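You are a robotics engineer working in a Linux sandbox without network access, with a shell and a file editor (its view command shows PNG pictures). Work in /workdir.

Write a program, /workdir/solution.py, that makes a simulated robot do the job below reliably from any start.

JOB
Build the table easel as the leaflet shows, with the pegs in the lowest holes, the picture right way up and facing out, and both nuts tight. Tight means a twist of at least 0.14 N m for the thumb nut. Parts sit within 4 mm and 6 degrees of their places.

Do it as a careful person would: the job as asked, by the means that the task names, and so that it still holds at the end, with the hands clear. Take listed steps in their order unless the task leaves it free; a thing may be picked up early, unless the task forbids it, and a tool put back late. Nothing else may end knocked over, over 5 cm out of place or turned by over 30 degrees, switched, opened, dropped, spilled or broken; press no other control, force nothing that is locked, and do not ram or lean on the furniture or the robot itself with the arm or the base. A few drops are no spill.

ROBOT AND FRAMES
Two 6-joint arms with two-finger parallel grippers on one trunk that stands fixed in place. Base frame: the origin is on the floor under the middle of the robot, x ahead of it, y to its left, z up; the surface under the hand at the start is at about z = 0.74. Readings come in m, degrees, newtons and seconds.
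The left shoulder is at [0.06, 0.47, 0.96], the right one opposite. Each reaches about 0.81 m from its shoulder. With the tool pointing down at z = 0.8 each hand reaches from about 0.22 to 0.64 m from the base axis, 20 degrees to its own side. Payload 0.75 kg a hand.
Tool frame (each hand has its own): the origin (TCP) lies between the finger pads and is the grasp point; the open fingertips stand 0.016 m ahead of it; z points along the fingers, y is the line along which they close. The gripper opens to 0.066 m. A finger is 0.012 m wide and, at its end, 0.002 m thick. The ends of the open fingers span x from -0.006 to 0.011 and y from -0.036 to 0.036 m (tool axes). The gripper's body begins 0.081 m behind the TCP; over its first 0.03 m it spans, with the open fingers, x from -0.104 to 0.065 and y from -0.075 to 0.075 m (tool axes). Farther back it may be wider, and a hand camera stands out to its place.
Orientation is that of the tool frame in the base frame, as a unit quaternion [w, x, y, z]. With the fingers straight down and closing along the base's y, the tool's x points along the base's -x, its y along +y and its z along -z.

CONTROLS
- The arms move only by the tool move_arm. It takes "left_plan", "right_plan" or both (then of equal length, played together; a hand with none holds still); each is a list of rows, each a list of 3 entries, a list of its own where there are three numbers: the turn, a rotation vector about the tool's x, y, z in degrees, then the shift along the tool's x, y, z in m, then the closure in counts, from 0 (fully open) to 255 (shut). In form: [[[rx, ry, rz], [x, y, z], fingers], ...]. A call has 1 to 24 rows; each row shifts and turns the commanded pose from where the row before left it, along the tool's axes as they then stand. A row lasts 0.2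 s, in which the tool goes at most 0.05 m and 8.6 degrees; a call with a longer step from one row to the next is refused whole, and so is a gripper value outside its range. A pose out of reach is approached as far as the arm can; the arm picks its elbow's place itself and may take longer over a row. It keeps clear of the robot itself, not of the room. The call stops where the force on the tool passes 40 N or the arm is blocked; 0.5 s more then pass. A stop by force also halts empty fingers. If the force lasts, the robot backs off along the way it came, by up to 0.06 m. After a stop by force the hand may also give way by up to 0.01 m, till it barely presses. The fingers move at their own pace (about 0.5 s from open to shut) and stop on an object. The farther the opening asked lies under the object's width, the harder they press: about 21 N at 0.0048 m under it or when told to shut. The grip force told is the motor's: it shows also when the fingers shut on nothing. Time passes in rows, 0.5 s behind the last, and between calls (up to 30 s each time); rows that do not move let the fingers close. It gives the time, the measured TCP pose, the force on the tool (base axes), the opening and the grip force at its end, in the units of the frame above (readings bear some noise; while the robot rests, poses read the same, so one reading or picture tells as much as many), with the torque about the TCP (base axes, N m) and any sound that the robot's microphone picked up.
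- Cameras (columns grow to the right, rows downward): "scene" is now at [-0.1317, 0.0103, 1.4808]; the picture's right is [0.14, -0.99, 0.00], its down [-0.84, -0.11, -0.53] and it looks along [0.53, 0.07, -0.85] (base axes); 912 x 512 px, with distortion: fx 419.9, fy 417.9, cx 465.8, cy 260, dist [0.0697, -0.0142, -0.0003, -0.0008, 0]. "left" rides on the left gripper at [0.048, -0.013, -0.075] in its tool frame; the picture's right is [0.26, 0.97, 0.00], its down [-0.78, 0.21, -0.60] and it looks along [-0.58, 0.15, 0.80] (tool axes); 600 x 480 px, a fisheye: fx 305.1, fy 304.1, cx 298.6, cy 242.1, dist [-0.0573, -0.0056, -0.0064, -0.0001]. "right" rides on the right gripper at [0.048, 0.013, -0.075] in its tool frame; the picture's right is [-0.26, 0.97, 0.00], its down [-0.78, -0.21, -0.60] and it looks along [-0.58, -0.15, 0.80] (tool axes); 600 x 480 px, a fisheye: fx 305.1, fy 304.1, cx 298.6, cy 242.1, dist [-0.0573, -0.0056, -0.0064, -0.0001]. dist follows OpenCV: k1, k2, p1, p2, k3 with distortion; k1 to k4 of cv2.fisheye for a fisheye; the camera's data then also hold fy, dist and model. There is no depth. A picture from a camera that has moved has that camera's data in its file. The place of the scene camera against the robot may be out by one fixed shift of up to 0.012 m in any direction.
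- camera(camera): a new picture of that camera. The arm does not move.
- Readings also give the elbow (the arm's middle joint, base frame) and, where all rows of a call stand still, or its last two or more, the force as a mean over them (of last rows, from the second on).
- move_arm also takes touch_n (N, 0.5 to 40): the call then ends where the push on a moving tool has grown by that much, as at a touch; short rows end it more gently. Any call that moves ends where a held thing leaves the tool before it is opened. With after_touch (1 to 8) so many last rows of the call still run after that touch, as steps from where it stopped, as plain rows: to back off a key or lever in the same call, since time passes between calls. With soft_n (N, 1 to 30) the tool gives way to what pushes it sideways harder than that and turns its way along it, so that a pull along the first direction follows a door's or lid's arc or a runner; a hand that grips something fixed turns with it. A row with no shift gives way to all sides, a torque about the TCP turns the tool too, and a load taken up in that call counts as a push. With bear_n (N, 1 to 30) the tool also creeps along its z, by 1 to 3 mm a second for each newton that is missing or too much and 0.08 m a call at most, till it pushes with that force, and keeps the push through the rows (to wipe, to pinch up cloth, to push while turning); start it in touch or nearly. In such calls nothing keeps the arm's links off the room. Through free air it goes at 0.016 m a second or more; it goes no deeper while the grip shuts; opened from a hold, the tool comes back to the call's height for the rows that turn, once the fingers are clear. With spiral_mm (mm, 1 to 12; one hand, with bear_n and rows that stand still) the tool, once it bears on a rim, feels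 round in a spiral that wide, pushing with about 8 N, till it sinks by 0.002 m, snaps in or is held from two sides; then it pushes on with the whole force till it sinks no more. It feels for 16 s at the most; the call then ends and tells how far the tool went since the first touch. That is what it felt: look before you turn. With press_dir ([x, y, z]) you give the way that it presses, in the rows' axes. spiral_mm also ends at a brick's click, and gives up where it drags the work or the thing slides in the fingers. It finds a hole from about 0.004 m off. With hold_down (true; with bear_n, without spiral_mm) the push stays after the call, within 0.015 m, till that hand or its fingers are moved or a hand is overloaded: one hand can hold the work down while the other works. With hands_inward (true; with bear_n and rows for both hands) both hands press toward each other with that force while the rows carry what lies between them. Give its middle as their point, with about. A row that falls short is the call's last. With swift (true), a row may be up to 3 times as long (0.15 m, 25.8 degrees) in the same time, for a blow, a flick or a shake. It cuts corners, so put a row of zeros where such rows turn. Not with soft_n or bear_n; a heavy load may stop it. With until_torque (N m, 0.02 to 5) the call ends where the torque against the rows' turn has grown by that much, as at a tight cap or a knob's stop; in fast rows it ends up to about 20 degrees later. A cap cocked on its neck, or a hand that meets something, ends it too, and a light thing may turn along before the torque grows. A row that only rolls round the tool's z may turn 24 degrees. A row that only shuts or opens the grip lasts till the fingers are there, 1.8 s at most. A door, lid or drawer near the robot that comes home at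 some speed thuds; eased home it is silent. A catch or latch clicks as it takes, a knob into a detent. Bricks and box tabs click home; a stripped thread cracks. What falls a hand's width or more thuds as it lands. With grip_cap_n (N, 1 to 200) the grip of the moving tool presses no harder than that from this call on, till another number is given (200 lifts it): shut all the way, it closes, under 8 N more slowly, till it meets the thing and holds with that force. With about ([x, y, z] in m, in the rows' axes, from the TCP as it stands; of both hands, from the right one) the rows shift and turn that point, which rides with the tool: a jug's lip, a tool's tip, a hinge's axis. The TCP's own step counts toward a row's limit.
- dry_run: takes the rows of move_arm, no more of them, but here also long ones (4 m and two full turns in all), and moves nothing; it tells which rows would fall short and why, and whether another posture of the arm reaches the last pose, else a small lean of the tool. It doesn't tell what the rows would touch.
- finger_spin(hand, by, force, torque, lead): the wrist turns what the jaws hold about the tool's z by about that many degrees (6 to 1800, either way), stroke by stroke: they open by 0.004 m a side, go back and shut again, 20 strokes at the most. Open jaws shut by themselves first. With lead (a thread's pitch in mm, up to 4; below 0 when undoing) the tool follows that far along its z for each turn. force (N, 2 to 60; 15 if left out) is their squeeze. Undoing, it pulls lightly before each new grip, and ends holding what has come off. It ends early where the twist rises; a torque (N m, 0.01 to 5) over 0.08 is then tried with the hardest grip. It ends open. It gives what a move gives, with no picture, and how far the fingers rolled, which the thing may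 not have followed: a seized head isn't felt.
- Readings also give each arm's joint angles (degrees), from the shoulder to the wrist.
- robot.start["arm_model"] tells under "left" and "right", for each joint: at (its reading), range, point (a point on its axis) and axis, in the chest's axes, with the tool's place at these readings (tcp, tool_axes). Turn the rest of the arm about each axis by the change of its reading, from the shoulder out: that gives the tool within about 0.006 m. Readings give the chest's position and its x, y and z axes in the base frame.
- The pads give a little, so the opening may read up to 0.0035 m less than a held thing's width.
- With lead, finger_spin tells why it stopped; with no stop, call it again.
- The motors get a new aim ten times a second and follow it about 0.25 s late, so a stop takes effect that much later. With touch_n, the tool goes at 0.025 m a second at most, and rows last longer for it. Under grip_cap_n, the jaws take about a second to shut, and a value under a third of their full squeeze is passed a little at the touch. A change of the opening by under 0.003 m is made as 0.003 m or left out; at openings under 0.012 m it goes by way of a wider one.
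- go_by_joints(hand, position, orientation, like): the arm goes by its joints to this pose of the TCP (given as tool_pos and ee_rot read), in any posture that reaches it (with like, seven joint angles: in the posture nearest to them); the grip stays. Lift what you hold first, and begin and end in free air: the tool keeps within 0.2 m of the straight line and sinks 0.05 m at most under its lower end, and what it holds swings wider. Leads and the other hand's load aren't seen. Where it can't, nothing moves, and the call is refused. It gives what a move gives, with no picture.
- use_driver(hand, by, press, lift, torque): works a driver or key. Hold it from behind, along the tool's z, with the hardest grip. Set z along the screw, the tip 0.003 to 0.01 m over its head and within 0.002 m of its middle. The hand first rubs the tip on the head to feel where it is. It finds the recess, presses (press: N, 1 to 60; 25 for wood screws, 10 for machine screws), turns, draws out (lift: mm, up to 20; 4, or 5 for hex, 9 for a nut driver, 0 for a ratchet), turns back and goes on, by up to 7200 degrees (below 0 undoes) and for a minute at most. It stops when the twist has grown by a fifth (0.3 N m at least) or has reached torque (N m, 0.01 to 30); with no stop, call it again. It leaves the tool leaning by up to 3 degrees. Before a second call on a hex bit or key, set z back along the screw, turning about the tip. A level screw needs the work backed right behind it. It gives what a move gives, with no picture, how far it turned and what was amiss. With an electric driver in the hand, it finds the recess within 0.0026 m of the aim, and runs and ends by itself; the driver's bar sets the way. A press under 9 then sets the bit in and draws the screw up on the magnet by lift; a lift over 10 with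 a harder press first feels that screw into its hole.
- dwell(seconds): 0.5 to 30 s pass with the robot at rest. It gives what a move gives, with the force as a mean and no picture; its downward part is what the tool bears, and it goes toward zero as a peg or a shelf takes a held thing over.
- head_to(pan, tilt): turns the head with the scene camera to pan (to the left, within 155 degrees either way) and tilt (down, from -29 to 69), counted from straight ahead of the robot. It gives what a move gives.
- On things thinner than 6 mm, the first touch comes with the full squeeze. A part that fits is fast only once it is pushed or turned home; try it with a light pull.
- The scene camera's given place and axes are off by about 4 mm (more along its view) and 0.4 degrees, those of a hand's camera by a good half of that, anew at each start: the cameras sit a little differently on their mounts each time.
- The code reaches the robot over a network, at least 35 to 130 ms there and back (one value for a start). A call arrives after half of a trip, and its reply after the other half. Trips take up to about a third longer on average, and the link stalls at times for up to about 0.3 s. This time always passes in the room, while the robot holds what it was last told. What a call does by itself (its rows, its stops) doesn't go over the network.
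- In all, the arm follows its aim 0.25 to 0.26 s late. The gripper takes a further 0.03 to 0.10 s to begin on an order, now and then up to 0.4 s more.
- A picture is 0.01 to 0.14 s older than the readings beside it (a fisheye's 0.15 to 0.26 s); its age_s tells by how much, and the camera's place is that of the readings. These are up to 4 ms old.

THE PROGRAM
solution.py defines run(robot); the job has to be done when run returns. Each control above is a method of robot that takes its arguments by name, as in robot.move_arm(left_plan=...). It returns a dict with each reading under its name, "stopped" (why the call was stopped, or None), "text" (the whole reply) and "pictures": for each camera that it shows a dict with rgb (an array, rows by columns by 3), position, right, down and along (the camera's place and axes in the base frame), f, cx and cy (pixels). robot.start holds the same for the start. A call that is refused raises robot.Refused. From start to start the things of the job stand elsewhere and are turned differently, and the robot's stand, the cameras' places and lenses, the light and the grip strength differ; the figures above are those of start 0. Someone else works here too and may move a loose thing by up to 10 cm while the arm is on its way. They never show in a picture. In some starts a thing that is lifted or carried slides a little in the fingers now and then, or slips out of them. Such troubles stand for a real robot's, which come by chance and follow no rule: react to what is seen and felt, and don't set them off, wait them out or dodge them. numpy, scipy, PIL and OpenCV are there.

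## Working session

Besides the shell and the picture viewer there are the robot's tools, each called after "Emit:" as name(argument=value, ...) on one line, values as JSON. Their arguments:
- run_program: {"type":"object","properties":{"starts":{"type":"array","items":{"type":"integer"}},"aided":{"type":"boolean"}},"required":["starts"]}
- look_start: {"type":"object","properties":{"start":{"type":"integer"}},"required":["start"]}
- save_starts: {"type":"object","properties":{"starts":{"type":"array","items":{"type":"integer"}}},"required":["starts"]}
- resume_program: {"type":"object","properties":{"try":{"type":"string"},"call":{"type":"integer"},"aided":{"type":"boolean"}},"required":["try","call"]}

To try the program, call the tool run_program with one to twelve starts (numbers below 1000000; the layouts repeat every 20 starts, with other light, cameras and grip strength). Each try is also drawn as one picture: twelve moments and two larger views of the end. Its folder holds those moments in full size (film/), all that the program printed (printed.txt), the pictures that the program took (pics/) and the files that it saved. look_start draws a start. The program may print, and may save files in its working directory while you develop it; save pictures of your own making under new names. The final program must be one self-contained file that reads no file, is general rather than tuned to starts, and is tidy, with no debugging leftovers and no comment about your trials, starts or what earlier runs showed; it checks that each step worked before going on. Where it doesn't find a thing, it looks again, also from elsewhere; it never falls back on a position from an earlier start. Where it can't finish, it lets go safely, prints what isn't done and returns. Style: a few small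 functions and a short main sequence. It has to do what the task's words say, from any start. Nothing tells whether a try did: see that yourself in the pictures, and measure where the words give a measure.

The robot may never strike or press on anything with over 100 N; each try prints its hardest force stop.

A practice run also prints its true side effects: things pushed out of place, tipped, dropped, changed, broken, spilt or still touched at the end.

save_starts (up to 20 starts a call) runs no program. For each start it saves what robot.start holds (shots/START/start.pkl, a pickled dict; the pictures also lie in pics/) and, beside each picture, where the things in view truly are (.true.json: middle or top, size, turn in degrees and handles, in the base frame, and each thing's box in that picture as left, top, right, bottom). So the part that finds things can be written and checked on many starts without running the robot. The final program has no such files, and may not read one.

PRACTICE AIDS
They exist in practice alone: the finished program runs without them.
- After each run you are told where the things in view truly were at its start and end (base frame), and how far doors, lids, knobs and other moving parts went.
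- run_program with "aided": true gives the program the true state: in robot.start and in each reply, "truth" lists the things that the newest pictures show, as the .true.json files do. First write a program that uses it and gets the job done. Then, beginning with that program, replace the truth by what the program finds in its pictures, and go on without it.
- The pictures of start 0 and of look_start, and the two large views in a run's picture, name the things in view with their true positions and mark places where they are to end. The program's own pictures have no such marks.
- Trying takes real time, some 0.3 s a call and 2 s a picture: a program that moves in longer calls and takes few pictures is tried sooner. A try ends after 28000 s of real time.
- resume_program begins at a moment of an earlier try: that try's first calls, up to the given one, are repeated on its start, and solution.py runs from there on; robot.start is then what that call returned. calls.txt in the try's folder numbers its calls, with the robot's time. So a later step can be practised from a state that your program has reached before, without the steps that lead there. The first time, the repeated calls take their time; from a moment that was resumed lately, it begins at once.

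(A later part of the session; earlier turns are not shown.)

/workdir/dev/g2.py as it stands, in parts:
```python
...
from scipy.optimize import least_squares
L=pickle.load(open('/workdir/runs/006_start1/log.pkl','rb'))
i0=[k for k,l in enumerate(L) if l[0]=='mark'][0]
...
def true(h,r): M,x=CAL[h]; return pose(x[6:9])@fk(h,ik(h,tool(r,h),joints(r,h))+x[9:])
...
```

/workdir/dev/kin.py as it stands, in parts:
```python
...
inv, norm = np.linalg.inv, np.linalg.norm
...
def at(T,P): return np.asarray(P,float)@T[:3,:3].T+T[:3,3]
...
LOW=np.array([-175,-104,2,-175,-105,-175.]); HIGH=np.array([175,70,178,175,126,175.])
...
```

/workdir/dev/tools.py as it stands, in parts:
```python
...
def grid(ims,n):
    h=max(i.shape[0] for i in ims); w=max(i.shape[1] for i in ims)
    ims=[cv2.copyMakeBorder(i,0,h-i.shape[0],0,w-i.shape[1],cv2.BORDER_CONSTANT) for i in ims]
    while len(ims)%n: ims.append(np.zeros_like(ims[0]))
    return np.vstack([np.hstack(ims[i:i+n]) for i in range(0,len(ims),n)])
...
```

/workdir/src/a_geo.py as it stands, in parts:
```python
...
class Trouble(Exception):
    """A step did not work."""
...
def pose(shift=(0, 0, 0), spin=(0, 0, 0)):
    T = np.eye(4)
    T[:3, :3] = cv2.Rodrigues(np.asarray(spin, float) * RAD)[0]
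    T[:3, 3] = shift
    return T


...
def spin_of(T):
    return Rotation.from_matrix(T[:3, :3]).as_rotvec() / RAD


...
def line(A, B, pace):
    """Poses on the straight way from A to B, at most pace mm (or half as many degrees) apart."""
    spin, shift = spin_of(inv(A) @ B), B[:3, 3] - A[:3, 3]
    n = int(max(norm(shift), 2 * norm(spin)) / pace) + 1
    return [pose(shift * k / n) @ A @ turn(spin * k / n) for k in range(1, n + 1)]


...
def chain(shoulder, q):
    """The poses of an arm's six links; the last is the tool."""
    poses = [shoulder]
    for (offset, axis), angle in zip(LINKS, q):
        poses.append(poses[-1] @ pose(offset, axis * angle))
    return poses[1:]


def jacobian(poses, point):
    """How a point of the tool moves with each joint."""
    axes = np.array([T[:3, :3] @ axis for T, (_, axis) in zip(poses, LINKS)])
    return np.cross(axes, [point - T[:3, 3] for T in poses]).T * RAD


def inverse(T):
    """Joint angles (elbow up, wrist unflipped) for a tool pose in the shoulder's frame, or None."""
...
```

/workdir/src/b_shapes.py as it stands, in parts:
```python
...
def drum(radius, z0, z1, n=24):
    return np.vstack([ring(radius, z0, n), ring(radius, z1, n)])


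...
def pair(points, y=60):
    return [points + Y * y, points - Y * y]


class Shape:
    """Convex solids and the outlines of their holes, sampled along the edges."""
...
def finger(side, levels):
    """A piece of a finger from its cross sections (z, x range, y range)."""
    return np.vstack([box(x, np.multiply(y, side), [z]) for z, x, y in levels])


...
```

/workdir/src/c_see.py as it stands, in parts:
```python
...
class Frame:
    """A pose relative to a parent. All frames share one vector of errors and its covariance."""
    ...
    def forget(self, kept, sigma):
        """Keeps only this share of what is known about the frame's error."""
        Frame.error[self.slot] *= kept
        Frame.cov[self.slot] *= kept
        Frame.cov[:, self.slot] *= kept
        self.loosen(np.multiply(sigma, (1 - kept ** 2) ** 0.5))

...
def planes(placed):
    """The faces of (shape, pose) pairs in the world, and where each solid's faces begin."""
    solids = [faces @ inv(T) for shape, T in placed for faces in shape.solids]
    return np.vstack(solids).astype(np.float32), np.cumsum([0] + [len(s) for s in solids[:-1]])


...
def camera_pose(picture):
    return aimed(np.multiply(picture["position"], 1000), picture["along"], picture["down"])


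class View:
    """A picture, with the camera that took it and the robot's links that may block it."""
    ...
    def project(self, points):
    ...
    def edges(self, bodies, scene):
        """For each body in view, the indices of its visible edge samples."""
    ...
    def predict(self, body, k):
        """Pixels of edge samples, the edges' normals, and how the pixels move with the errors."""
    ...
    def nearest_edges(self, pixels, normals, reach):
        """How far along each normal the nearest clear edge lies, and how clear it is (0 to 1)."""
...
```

View /workdir/v/a.png

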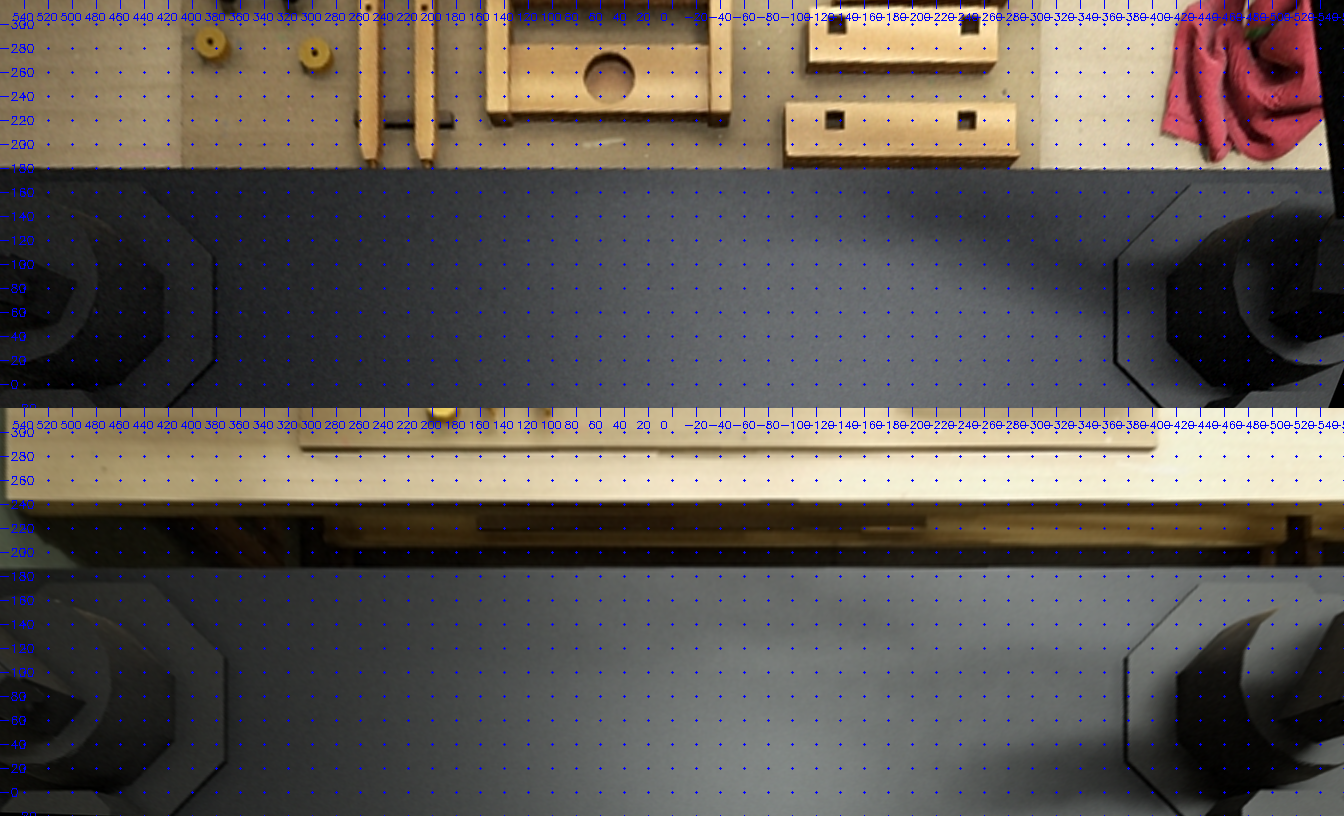

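```bash
cd /workdir/src; cat > d_move.py <<'E'
# ---------------------------------------------------------------- the arms

WOBBLE = (0.6, 0.6, 0.6, 0.12, 0.12, 0.12)
SWING = np.array([9, 9, 7, 4, 5, 3])
OPEN = 66.0


class Obstacles:
    """A snapshot of (shape, pose) pairs to keep clear of."""

    def __init__(self, placed):
        self.faces, self.starts = planes(placed)
        self.points = np.vstack([at(T, shape.points[::2]) for shape, T in placed]).astype(np.float32)

    def gap(self, placed):
        """The least distance to these (shape, pose) pairs, up to 30 mm."""
        points = np.vstack([at(T, shape.points[::2]) for shape, T in placed]).astype(np.float32)
        near = self.points[((self.points > points.min(0) - 30) & (self.points < points.max(0) + 30)).all(1)]
        return min(np.maximum.reduceat(faces[:, :3] @ spots.T + faces[:, 3:], starts).min(initial=30)
                   for spots, (faces, starts) in ((points, (self.faces, self.starts)), (near, planes(placed))))


def slack(q):
    """How many degrees the joints are from their limits and the palm from the forearm."""
    return min((q - LOW).min(), (HIGH - q).min(), HIGH[4] + 25 * np.cos(q[5] * RAD) - q[4])


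class Arm:
    def __init__(self, cell, name, side):
        self.cell, self.name, self.side = cell, name, side
        self.mount = pose((60, 470 * side, 960))
        self.links = [Frame(None, self.mount, (5, 5, 2, 0.1, 0.1, 0))]
        for (_, axis), sigma, shape in zip(LINKS, (1.5, 0.8, 0.8, 4, 2, 2), (None, UPPER_ARM, FOREARM, None, None, None)):
            self.links.append(Frame(self.links[-1], pose(), np.r_[0, 0, 0, axis * sigma], shape))
        self.hand = Frame(self.links[-1], pose(), WOBBLE, PALM)
        self.jaws = [Frame(self.hand, pose(), 0, shape) for shape in FINGERS + KNUCKLES]
        self.bulk = [self.links[2], self.links[3], self.hand] + self.jaws
        self.q, self.held, self.opening, self.trim = np.zeros(6), None, OPEN, np.zeros((2, 6))
        self.read(cell.robot.start)
        self.aim = self.hand.T
        seat = inv(self.aim) @ camera_pose(cell.robot.start["pictures"][name])
        self.eye = Frame(self.hand, seat, (2.5, 2.5, 2.5, 0.25, 0.25, 0.25))
        self.stalk = Frame(self.hand, pose(Y * seat[1, 3]), 0, STALK)

    def read(self, reply):
        """Takes over the readings; the tool's position refines the rounded joint angles."""
        q = np.delete(reply[self.name + "_joint angles"], 2) * np.where([1, 0, 0, 1, 0, 1], -self.side, 1)
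        poses = chain(self.mount, q)
        J, miss = jacobian(poses, poses[-1][:3, 3]), np.multiply(reply[self.name + "_tool_pos"], 1000) - poses[-1][:3, 3]
        q = q + J.T @ np.linalg.solve(J @ J.T + 20 * np.eye(3), miss)
        self.hand.forget(np.exp(-norm(q - self.q) / 40), WOBBLE)
        self.q, self.width = q, reply[self.name + "_grip_width"] * 1000
        self.squeeze = reply[self.name + "_grip_force"]
        for link, (offset, axis), angle in zip(self.links[1:], LINKS, q):
            link.nominal = pose(offset, axis * angle)
        for jaw, side in zip(self.jaws, (1, -1, 1, -1)):
            jaw.nominal = pose(Y * side * self.width / 2)

    @property
    def bias(self):
        """What the joints' true angles have over their readings."""
        return np.array([Frame.error[link.slot][3:].sum() for link in self.links[1:]])

    def solve(self, T):
        """The joint readings at which the tool truly has this pose, or None."""
        q = inverse(inv(self.links[0].T) @ T @ inv(self.hand.offset))
        return None if q is None or slack(q - self.bias) < 0 else q - self.bias

    def tool(self, q):
        return chain(self.links[0].T, q + self.bias)[-1] @ self.hand.offset

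    def body(self, q, width=None, load=None):
        """The (shape, pose) pairs of the forearm and hand at these readings, with a load given in the tool's frame."""
        poses = chain(self.links[0].T, q + self.bias)
        T, half = poses[-1] @ self.hand.offset, (self.width if width is None else width) / 2
        placed = [(FOREARM, poses[2]), (PALM, T), (STALK, T @ self.stalk.nominal)]
        placed += [(jaw.shape, T @ pose(Y * side * half)) for jaw, side in zip(self.jaws, (1, -1, 1, -1))]
        return placed + ([(load[0], T @ load[1])] if load else [])

    @property
    def load(self):
        return self.held and (self.held.shape, inv(self.hand.T) @ self.held.T)

    def lead(self, q, way):
        """How far the aim has to lie ahead of joints that move this way, for their sag and friction."""
        poses = chain(pose(), q * (0, 1, 1, 1, 1, 1))
        weight = 0.008 * poses[2][0, 3] + 0.011 * at(poses[5], -Z * 140)[0]
        sag = np.array([0, -0.21 * weight, -0.3, 0, 0, 0])
        friction = np.array([0.18, 0.35 + 0.12 * abs(weight), 0.3, 0.2, 0.25, 0.2])
        return sag + self.trim[0] + way * (friction + self.trim[1])

    def rows_to(self, q, way):
        """Rows that bring the aim there; they are rounded as the robot rounds them."""
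        goal, rows = chain(self.mount, q + self.lead(q, way))[-1], []
        step = inv(self.aim) @ goal
        for left in range(int(max(norm(step[:3, 3]) / 45, norm(spin_of(step)) / 8)) + 1, 0, -1):
            step = inv(self.aim) @ goal
            spin, shift = (spin_of(step) / left).round(2), (step[:3, 3] / left).round(1)
            self.aim = self.aim @ pose(shift, spin)
            rows.append([spin.tolist(), (shift / 1000).tolist(), self.closure])
        return rows

    @property
    def closure(self):
        return int(np.clip(round(255 * (1 - self.opening / OPEN)), 0, 255))

    def send(self, rows, **options):
        for first in range(0, len(rows), 24):
            reply = self.cell.note(self.cell.robot.move_arm(**{self.name + "_plan": rows[first:first + 24]}, **options))
            if reply["stopped"] or "now the measured" in reply["text"]:
                self.aim = chain(self.mount, self.q)[-1]
                raise Trouble(f"the {self.name} arm was stopped: {reply['stopped']}")

    def drive(self, path, learn=False):
        """Follows joint waypoints, one for each row. With learn, the way is free and the miss trims the lead."""
        rows, last, way = [], self.q, np.zeros(6)
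        for q in path:
            moving = abs(q - last) * SWING > 0.3
            new = np.where(moving, np.sign(q - last), way)
            if len(path) > 1 and new[1] != way[1]:
                rows += self.rows_to(last, new)
            last, way = np.where(moving, q, last), new
            rows += self.rows_to(last, way)
        self.send(rows)
        if learn:
            miss = np.clip(last - self.q, -0.6, 0.6) * 0.2
            self.trim = np.clip(self.trim * 0.97 + [miss * abs(way), miss * way], -0.8, 0.8)

    def slide(self, T, pace=8, learn=False):
        """Moves the tool on a straight line."""
        path = [self.solve(P) for P in line(self.hand.T, T, pace)]
        if any(q is None for q in path):
            raise Trouble(f"the {self.name} arm does not reach")
        self.drive(path, learn)

    def settle(self, T, point=(0, 0, 0), within=1.0, tries=6):
        """Moves the tool through free air till this point of it is where the pose would have it."""
        for _ in range(tries):
            if norm(at(self.hand.T, point) - at(T, point)) < within and norm(spin_of(inv(T) @ self.hand.T)) < 0.5 + within / 2:
                return
            self.slide(T, learn=True)

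    def rest(self):
        """Takes the strain off the joints, so that they do not creep."""
        self.send(self.rows_to(self.q, np.zeros(6)))

    def grip(self, opening, force=200):
        self.opening = opening
        self.send([[[0, 0, 0], [0, 0, 0], self.closure]], grip_cap_n=force)

    def route(self, goal):
        """Joint waypoints of a free way to the goal, from two random trees."""
        obstacles, load = self.cell.obstacles(self, self.held), self.load
        ends = [(q, obstacles.gap(self.body(q, load=load))) for q in (self.q, goal)]

        def free(a, b):
            for q in rng.permutation(np.linspace(a, b, int(norm((b - a) * SWING) / 14) + 2)[1:]):
                margin = min([16] + [gap - 2 + norm((q - end) * SWING) / 12 for end, gap in ends])
                if slack(q) < min(0, slack(self.q)) or obstacles.gap(self.body(q, load=load)) < margin:
                    return False
            return True

        trees, path = ([[self.q]], [[goal]]), [self.q, goal] if free(self.q, goal) else None
        for attempt in range(0 if path else 600):
            own, other = trees[attempt % 2], trees[1 - attempt % 2]
            stem = own[rng.integers(len(own))]
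            q = stem[-1] + rng.random() * 0.5 * (other[0][0] - stem[-1]) + rng.normal((0, -40, -20, 0, 0, 0), 70) / SWING
            if free(stem[-1], q):
                own.append(stem + [q])
                twig = min(other, key=lambda t: norm((t[-1] - q) * SWING))
                if free(q, twig[-1]):
                    path = (own[-1] + twig[::-1])[::-1 if attempt % 2 else 1]
                    break
        if not path:
            raise Trouble(f"no free way for the {self.name} arm")
        for k in range(len(path) - 2, 0, -1):
            if free(path[k - 1], path[k + 1]):
                del path[k]
        return path

    def travel(self, goal):
        path, pace = self.route(goal), 22 if self.held else 32
        self.drive([q for a, b in zip(path, path[1:]) for q in np.linspace(a, b, int(norm((b - a) * SWING) / pace) + 2)[1:]])
        self.drive([goal], learn=True)


E
cat > e_world.py <<'E'
# ---------------------------------------------------------------- the work place

PLATFORM = Shape([box((-200, 188), (-700, 700), (600, 836))] + pair(drum(85, 836, 930, 8) + X * 60, 470), spacing=25)
SURROUNDINGS = Shape([box((-200, 600), (-900, 700), (-60, -9)), box((205, 315), (-255, -115), (-9, 18)),
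                      box((-200, 200), (-900, -470), (-9, 60)),
                      np.vstack([box((180, 450), (-50, 520), [-9]), box((235, 450), (-50, 520), [265])])], spacing=25)
SNUG = (0.6, 0.6, 0.2, 0.2, 0.2, 0.3)


class Cell:
    """The robot and what it knows of the things before it."""

    def __init__(self, robot):
        self.robot = robot
        self.left, self.right = self.arms = Arm(self, "left", 1), Arm(self, "right", -1)
        self.head = Frame(None, camera_pose(robot.start["pictures"]["scene"]), (6, 6, 6, 0.35, 0.35, 0.35))
        self.board = board = Frame(None, pose((420, 0, 749)), (70, 50, 1, 0, 0, 2), BOARD)
        self.base = Frame(board, pose(X * 30), SNUG, BASE)
        self.uprights = [Frame(board, pose((125, y, 20), -Y * 90), 0.3, UPRIGHT) for y in (165, 215)]
        self.pegs = [Frame(board, pose((35.5, y, 27.8), Y * 86), (0.4, 0.4, 0.6, 1, 1.5, 0), PEG) for y in (287, 343)]
        self.clamp = Frame(board, pose((-3.5, -265, 9.5)), SNUG, CLAMP)
        self.canvas = Frame(board, pose((125, -265, 0)), SNUG, CANVAS)
        self.scene = [board, self.base, self.clamp, self.canvas] + self.uprights + self.pegs
        self.ledge, self.rail, self.pot, *self.nuts = [Frame(board, pose(), 0, s) for s in (LEDGE, RAIL, POT, NUT, NUT)]

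    def note(self, reply):
        for arm in self.arms:
            arm.read(reply)
        return reply

    def other(self, arm):
        return self.right if arm is self.left else self.left

    def obstacles(self, arm, *ignored):
        things = [thing for thing in self.scene + self.other(arm).bulk + [self.other(arm).stalk] if thing not in ignored]
        return Obstacles([(t.shape, t.T) for t in things] + [(PLATFORM, pose()), (SURROUNDINGS, self.board.T)])

    def view(self, arm=None):
        """A new picture from an arm's camera or from the head."""
        name = arm.name if arm else "scene"
        picture = self.robot.camera(camera=name)["pictures"][name]
        blockers = self.left.bulk + self.right.bulk + [a.stalk for a in self.arms if a is not arm] + [self.platform]
        return View(picture, arm.eye if arm else self.head, blockers)


E
cd ../dev; cat > lib.py <<'E'
import glob,pickle,sys,json,time,os
for f in sorted(glob.glob('/workdir/src/[a-e]_*.py')): exec(compile(open(f).read(),f,'exec'))
exec(open('/workdir/dev/dbg.py').read())
from tools import grid
E
cat > dbg.py <<'E'
import pickle, time, base64, zlib
np.set_printoptions(precision=2,suppress=True,linewidth=220)
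def reset(): Frame.every,Frame.error,Frame.cov=[],np.zeros(0),np.zeros((0,0))
def overlay(view,bodies,scene,s=2,crop=None):
    im=cv2.resize(np.ascontiguousarray(view.picture['rgb'][:,:,::-1]),None,fx=s,fy=s,interpolation=cv2.INTER_CUBIC)
    for b,k in view.edges(bodies,scene).items():
        px,n,_,_=view.predict(b,k); m,c=view.nearest_edges(px,n,2)
        for u,ok in zip(px,(abs(m)<1)&(c>0)): cv2.circle(im,tuple(int(x) for x in np.round(((u+.5)*s-.5)*4)),3,(255,60,0) if ok else (0,0,255),-1,cv2.LINE_AA,2)
    return im[::-1,::-1] if view.picture.get('model')=='fisheye' else im
def names(c):
    d={c.board:'board',c.base:'base',c.clamp:'clamp',c.canvas:'canvas',c.ledge:'ledge',c.rail:'rail',c.pot:'pot'}
    for k in (0,1):
        d.update({c.uprights[k]:'up%d'%k,c.pegs[k]:'peg%d'%k,c.nuts[k]:'nut%d'%k})
        for a in c.arms: d[a.jaws[k]]=a.name[0]+'f%d'%k
    return d
def tell(c,r): n=names(c); return ' '.join('%s %.2f/%d'%(n[b],*v) for b,v in r.items() if v[1])
def six(T): return np.r_[T[:3,3],spin_of(T)]
def sigma(f): return np.sqrt(np.diag(Frame.cov)[f.slot])
E
sed -i 's/^        self.board = board = /        self.platform = Frame(None, pose(), 0, PLATFORM)\n        self.board = board = /' ../src/e_world.py
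cat > t1.py <<'E'
from lib import *
class Fake: pass
ims=[]
for i in range(20):
    reset(); r=Fake(); r.start=pickle.load(open('../shots/%d/start.pkl'%i,'rb')); r.camera=lambda camera:r.start
    c=Cell(r); t=time.time(); v=c.view(); res=fit([v],c.scene,c.scene)
    tr=[x for x in json.load(open('../shots/%d/pics/000_scene.true.json'%i))['things'] if 'board' in x['name']][0]
    print(i,six(c.board.T)[[0,1,5]]-[tr['centre'][0]*1000,tr['centre'][1]*1000,0],'%.1fs'%(time.time()-t),tell(c,res),v.picture['model'])
    if i in(0,5): ims.append(overlay(v,c.scene,c.scene)[200:750,400:1600])
cv2.imwrite('../v/a.png',np.vstack(ims))
E
export OMP_NUM_THREADS=1; python t1.py
```

```text
0 [-1.94  2.9   0.05] 0.9s board 0.90/537 base 0.88/1142 clamp 0.93/333 canvas 0.88/217 up0 0.81/287 up1 0.84/287 peg0 0.53/58 peg1 0.52/58 radial
1 [-3.73 -7.24  0.01] 0.8s board 0.84/521 base 0.89/1139 clamp 0.93/333 canvas 0.88/246 up0 0.91/266 up1 0.78/331 peg0 0.50/56 peg1 0.34/58 radial
2 [ 0.57 -2.97  0.28] 0.8s board 0.86/546 base 0.88/1141 clamp 0.94/333 canvas 0.89/272 up0 0.98/290 up1 0.73/290 peg0 0.54/59 peg1 0.42/59 radial
3 [ 4.11 -6.93  0.21] 0.8s board 0.86/820 base 0.82/1089 clamp 0.92/333 canvas 0.90/164 up0 0.91/316 up1 0.79/331 peg0 0.50/56 peg1 0.48/56 radial
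4 [-0.05 -7.55  0.21] 0.9s board 0.89/835 base 0.85/977 clamp 0.92/333 canvas 0.93/46 up0 0.78/331 up1 0.74/331 peg0 0.48/58 peg1 0.42/57 radial
5 [ 5.43 -2.08  0.24] 0.8s board 0.90/796 base 0.80/1055 clamp 0.91/333 canvas 0.97/66 up0 0.91/315 up1 0.80/331 peg0 0.57/54 peg1 0.56/54 radial
6 [10.3  -8.45 -0.  ] 0.8s board 0.90/778 base 0.83/975 clamp 0.88/333 canvas 0.87/55 up0 0.90/255 up1 0.82/331 peg0 0.52/56 peg1 0.38/56 radial
7 [5.88 4.51 0.5 ] 0.8s board 0.94/811 base 0.85/1085 clamp 0.92/333 canvas 0.90/144 up0 0.92/267 up1 0.75/331 peg0 0.36/56 peg1 0.30/54 radial
8 [ 4.37 -2.64  0.04] 0.7s board 0.86/540 base 0.88/1142 clamp 0.94/333 canvas 0.87/254 up0 0.81/293 up1 0.74/293 peg0 0.55/58 peg1 0.50/58 radial
9 [1.52 2.3  0.09] 0.7s board 0.91/805 base 0.84/1024 clamp 0.90/333 canvas 0.96/99 up0 0.84/331 up1 0.74/331 peg0 0.41/56 peg1 0.43/56 radial
10 [-1.96 -3.73 -0.04] 0.7s board 0.86/516 base 0.89/1136 clamp 0.94/333 canvas 0.88/231 up0 0.79/331 up1 0.87/331 peg0 0.53/57 peg1 0.47/57 radial
11 [ -5.48 -10.01   0.07] 0.7s board 0.87/836 base 0.82/1108 clamp 0.87/333 canvas 0.96/142 up0 0.82/331 up1 0.78/331 peg0 0.35/54 peg1 0.38/55 radial
12 [ 2.63 10.14  0.16] 0.7s board 0.89/816 base 0.83/953 clamp 0.89/333 canvas 0.84/103 up0 0.73/331 up1 0.78/331 peg0 0.39/54 peg1 0.46/56 radial
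13 [ 3.53 -1.62 -0.23] 0.7s board 0.87/841 base 0.81/911 clamp 0.78/333 canvas 0.98/55 up0 0.90/336 up1 0.80/331 peg0 0.51/55 peg1 0.39/56 radial
14 [-0.41  0.27  0.24] 0.7s board 0.84/517 base 0.86/1120 clamp 0.92/333 canvas 0.73/111 up0 0.79/331 up1 0.71/331 peg0 0.49/57 peg1 0.56/57 radial
15 [ 0.32 -3.09  0.13] 0.7s board 0.91/845 base 0.83/1133 clamp 0.94/333 canvas 0.86/227 up0 0.82/331 up1 0.77/331 peg0 0.48/56 peg1 0.45/56 radial
16 [ 4.54  4.13 -0.26] 0.7s board 0.88/839 base 0.88/1000 clamp 0.93/333 canvas 1.00/68 up0 0.85/336 up1 0.77/331 peg0 0.43/56 peg1 0.45/56 radial
17 [ 3.26 -5.65  0.08] 0.7s board 0.89/682 base 0.89/1121 clamp 0.89/333 canvas 0.92/268 up0 0.93/320 up1 0.72/331 peg0 0.47/58 peg1 0.45/58 radial
18 [10.98 -3.81  0.09] 0.7s board 0.92/812 base 0.83/946 clamp 0.91/333 canvas 0.95/56 up0 0.85/336 up1 0.77/290 peg0 0.44/54 peg1 0.39/54 radial
19 [-1.66 -0.41  0.22] 0.7s board 0.86/541 base 0.91/1143 clamp 0.93/333 canvas 0.88/277 up0 0.77/287 up1 0.79/287 peg0 0.56/59 peg1 0.56/59 radial
```

```bash
cd /workdir/dev; cat > t2.py <<'E'
from lib import *
from scipy.optimize import least_squares
class Fake: pass
def P(th,abc,side):
    a,b,c=abc.T; m=lambda u,v,t:u+(v-u)*t
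    return np.c_[m(m(th[0],th[5],c),m(th[1],th[6],c),a),side*m(m(th[3],th[7],c),m(th[4],th[8],c),b),m(th[2],-38,c)]
def ABC(th,p):
    c=(p[:,2]-th[2])/(-38-th[2]); m=lambda u,v:u+(v-u)*c
    return np.c_[(p[:,0]-m(th[0],th[5]))/(m(th[1],th[6])-m(th[0],th[5])),(abs(p[:,1])-m(th[3],th[7]))/(m(th[4],th[8])-m(th[3],th[7])),c]
th=np.array([-2.6,7.6,16,0,2,-17.5,18.5,3.8,22.])
L=pickle.load(open('/workdir/runs/006_start1/log.pkl','rb')); i0=[k for k,l in enumerate(L) if l[0]=='mark'][0]
series=[l for l in L[i0:] if l[0]=='pic'][:5]
starts=[pickle.load(open('../shots/%d/start.pkl'%i,'rb')) for i in range(20)]
for it in range(4):
    FINGERS[:]=[Shape([finger(s,[(th[2],th[0:2],th[3:5]),(-38,th[5:7],th[7:9])])]) for s in(1,-1)]
    obs=[]; ims=[]; errs=[]
    for i,st in enumerate(starts):
        reset(); r=Fake(); r.start=st; r.camera=lambda camera:r.start; c=Cell(r)
        for a in c.arms:
            sets=[(st,st)]+([(l[2],l[3]) for l in series] if i==1 and a.name=='left' else [])
            o=[]
            for rd,pic in sets:
                a.read(rd); r.camera=lambda camera:pic; v=c.view(a); res=fit([v],a.jaws[:2],[])
                for b,k in v.edges(a.jaws[:2],[]).items():
                    px,n,_,_=v.predict(b,k); m,w=v.nearest_edges(px,n,3); ok=(w>.35)
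                    if ok.any(): o.append((v.picture,b.nominal.copy(),1 if b is a.jaws[0] else -1,ABC(th,b.shape.points[k[ok]]),(px+n*m[:,None])[ok],n[ok]))
                if it==3 and (i in(1,2)): ims.append(overlay(v,a.jaws[:2],[],1))
            obs.append((a.eye.nominal.copy(),Frame.error[a.eye.slot].copy(),o)); errs.append((Frame.error[a.eye.slot].copy(),sigma(a.eye),min(x[0] for x in res.values())))
    class V(View):
        def __init__(s,p,T): s.picture=p; s.fixed=(T,)
    def part(th,e,M,o):
        return np.r_[np.concatenate([((V(p,M@pose(e[:3],e[3:])).project(at(J,P(th,abc,s)))-u)*n).sum(1) for p,J,s,abc,u,n in o])*.5,e/[2.5,2.5,2.5,.25,.25,.25]]
    E=[x[1].copy() for x in obs]
    for gn in range(4):
        H=np.eye(9)*.05; g=np.zeros(9); keep=[]
        for (M,_,o),e in zip(obs,E):
            r0=part(th,e,M,o); w=1/(1+(r0/.4)**2); w[-6:]=1
            A=np.array([(part(th+d*.01,e,M,o)-r0)*100 for d in np.eye(9)]).T; B=np.array([(part(th,e+d*.01,M,o)-r0)*100 for d in np.eye(6)]).T
            K=inv(B.T*w@B); H+=A.T*w@A-(A.T*w@B)@K@(B.T*w@A); g+=A.T*w@r0-(A.T*w@B)@K@(B.T*w@r0); keep.append((K,A,B,w,r0))
        H[2,2]+=1e4; g[2]+=1e4*(th[2]-16)
        d=-np.linalg.solve(H,g); th=th+d
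        for e,(K,A,B,w,r0) in zip(E,keep): e-=K@(B.T*w@(r0+A@d))
    print(th,'res',np.median(abs(np.concatenate([k[4][:-6] for k in keep])))*2,'mean',np.mean(E,0),np.std(E,0))
print(E[2],E[3]); print(np.array([e[2] for e in errs])); print(errs[0][1])
cv2.imwrite('../v/a.png',grid(ims[:9],3))
E
export OMP_NUM_THREADS=1; time python t2.py
```

```text
[ -1.96   8.39  16.     0.12   0.95 -19.52  19.22   4.61  24.11] res 0.19256527310180083 mean [-0.36  0.82 -1.02 -0.01  0.01  0.  ] [1.2  1.44 2.82 0.05 0.04 0.08]
[ -1.88   8.54  16.     0.04   0.8  -20.25  19.3    4.91  24.3 ] res 0.1445322885145633 mean [-0.36  0.63 -0.78 -0.01  0.    0.  ] [1.19 1.44 2.84 0.05 0.04 0.09]
[ -1.81   8.62  16.    -0.01   0.72 -20.47  19.3    5.01  24.54] res 0.1434778238856532 mean [-0.36  0.52 -0.64 -0.01  0.   -0.  ] [1.2  1.45 2.84 0.05 0.04 0.09]
[ -1.75   8.66  16.    -0.05   0.61 -20.53  19.21   5.03  24.86] res 0.14589053216582543 mean [-0.36  0.5  -0.61 -0.01  0.    0.  ] [1.2  1.45 2.83 0.05 0.04 0.09]
[ 0.79 -2.99  3.08  0.02  0.2  -0.01] [-0.7   0.48  0.11 -0.04 -0.    0.06]
[0.6  0.65 0.57 0.67 0.66 0.59 0.64 0.59 0.62 0.63 0.65 0.65 0.65 0.62 0.64 0.64 0.6  0.68 0.63 0.69 0.66 0.69 0.64 0.6  0.6  0.64 0.64 0.69 0.6  0.63 0.61 0.72 0.6  0.62 0.63 0.62 0.6  0.7  0.65 0.62]
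[0.22 0.13 0.12 0.09 0.13 0.04]
real	1m1.306s
user	0m59.900s
sys	0m1.364s
```

View /workdir/v/a.png

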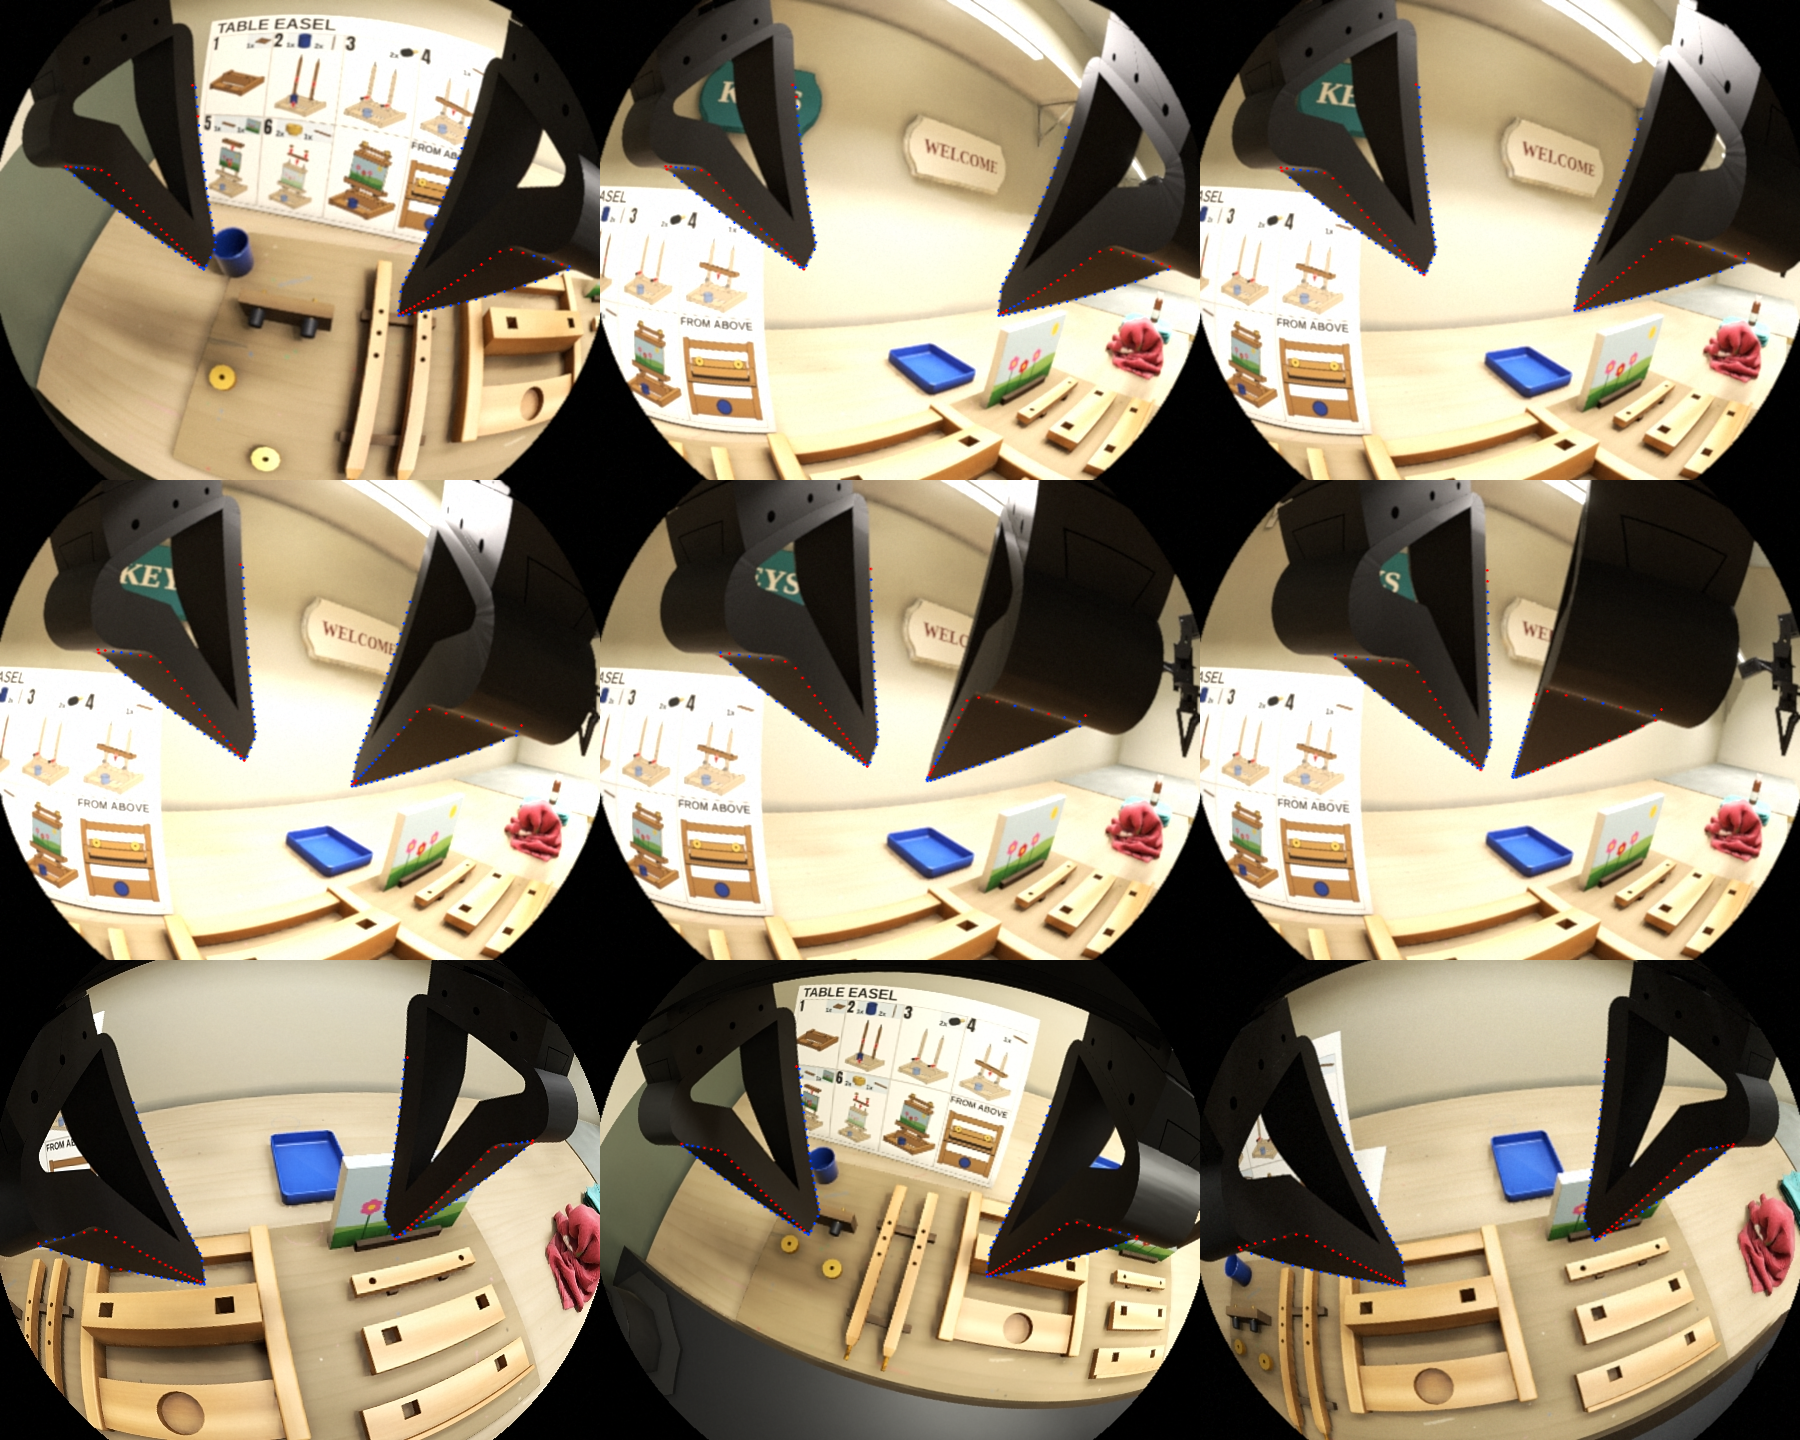

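```bash
cd /workdir/dev; python - <<'E'
s=open('t2.py').read()
s=s.replace("th=np.array([-2.6,7.6,16,0,2,-17.5,18.5,3.8,22.])","th=np.array([-1.75,8.66,16,0,.6,-20.5,19.2,5,24.9])")
s=s.replace("H[2,2]+=1e4; g[2]+=1e4*(th[2]-16)","H[2,2]+=4; g[2]+=4*(th[2]-16)")
s=s.replace("*.5,e/[2.5,2.5,2.5,.25,.25,.25]]","*.5,(e-[.64,-4,2.5,0,0,0])/.15 if o is obs[2][2] else (e-[-1.43,-.07,-.34,0,0,0])/.15 if o is obs[3][2] else e/[2,2,2,.2,.2,.2]]")
open('t2.py','w').write(s)
E
export OMP_NUM_THREADS=1; python t2.py | head -5
```

```text
[ -1.07   9.39  16.42   0.03   0.63 -19.94  20.07   5.1   24.98] res 0.16875368667513985 mean [-0.37 -0.29 -0.83 -0.01  0.01 -0.  ] [1.23 1.46 2.78 0.04 0.06 0.07]
[ -1.12   9.41  16.55   0.04   0.53 -20.07  20.03   5.15  25.19] res 0.1739190154365663 mean [-0.35 -0.2  -0.86 -0.    0.01 -0.  ] [1.2  1.9  2.72 0.04 0.06 0.07]
[ -1.13   9.41  16.54   0.04   0.47 -20.09  19.91   5.17  25.48] res 0.1665815487997308 mean [-0.37 -0.3  -0.77 -0.    0.01 -0.  ] [1.23 1.47 2.79 0.04 0.06 0.08]
[ -1.18   9.38  16.57   0.05   0.44 -20.21  19.75   5.21  25.88] res 0.16807704425982833 mean [-0.37 -0.27 -0.76 -0.    0.01 -0.01] [1.23 1.48 2.79 0.04 0.06 0.08]
[ 0.79 -3.93  2.69 -0.11  0.28 -0.06] [-1.32 -0.09 -0.32  0.02  0.2   0.  ]
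```

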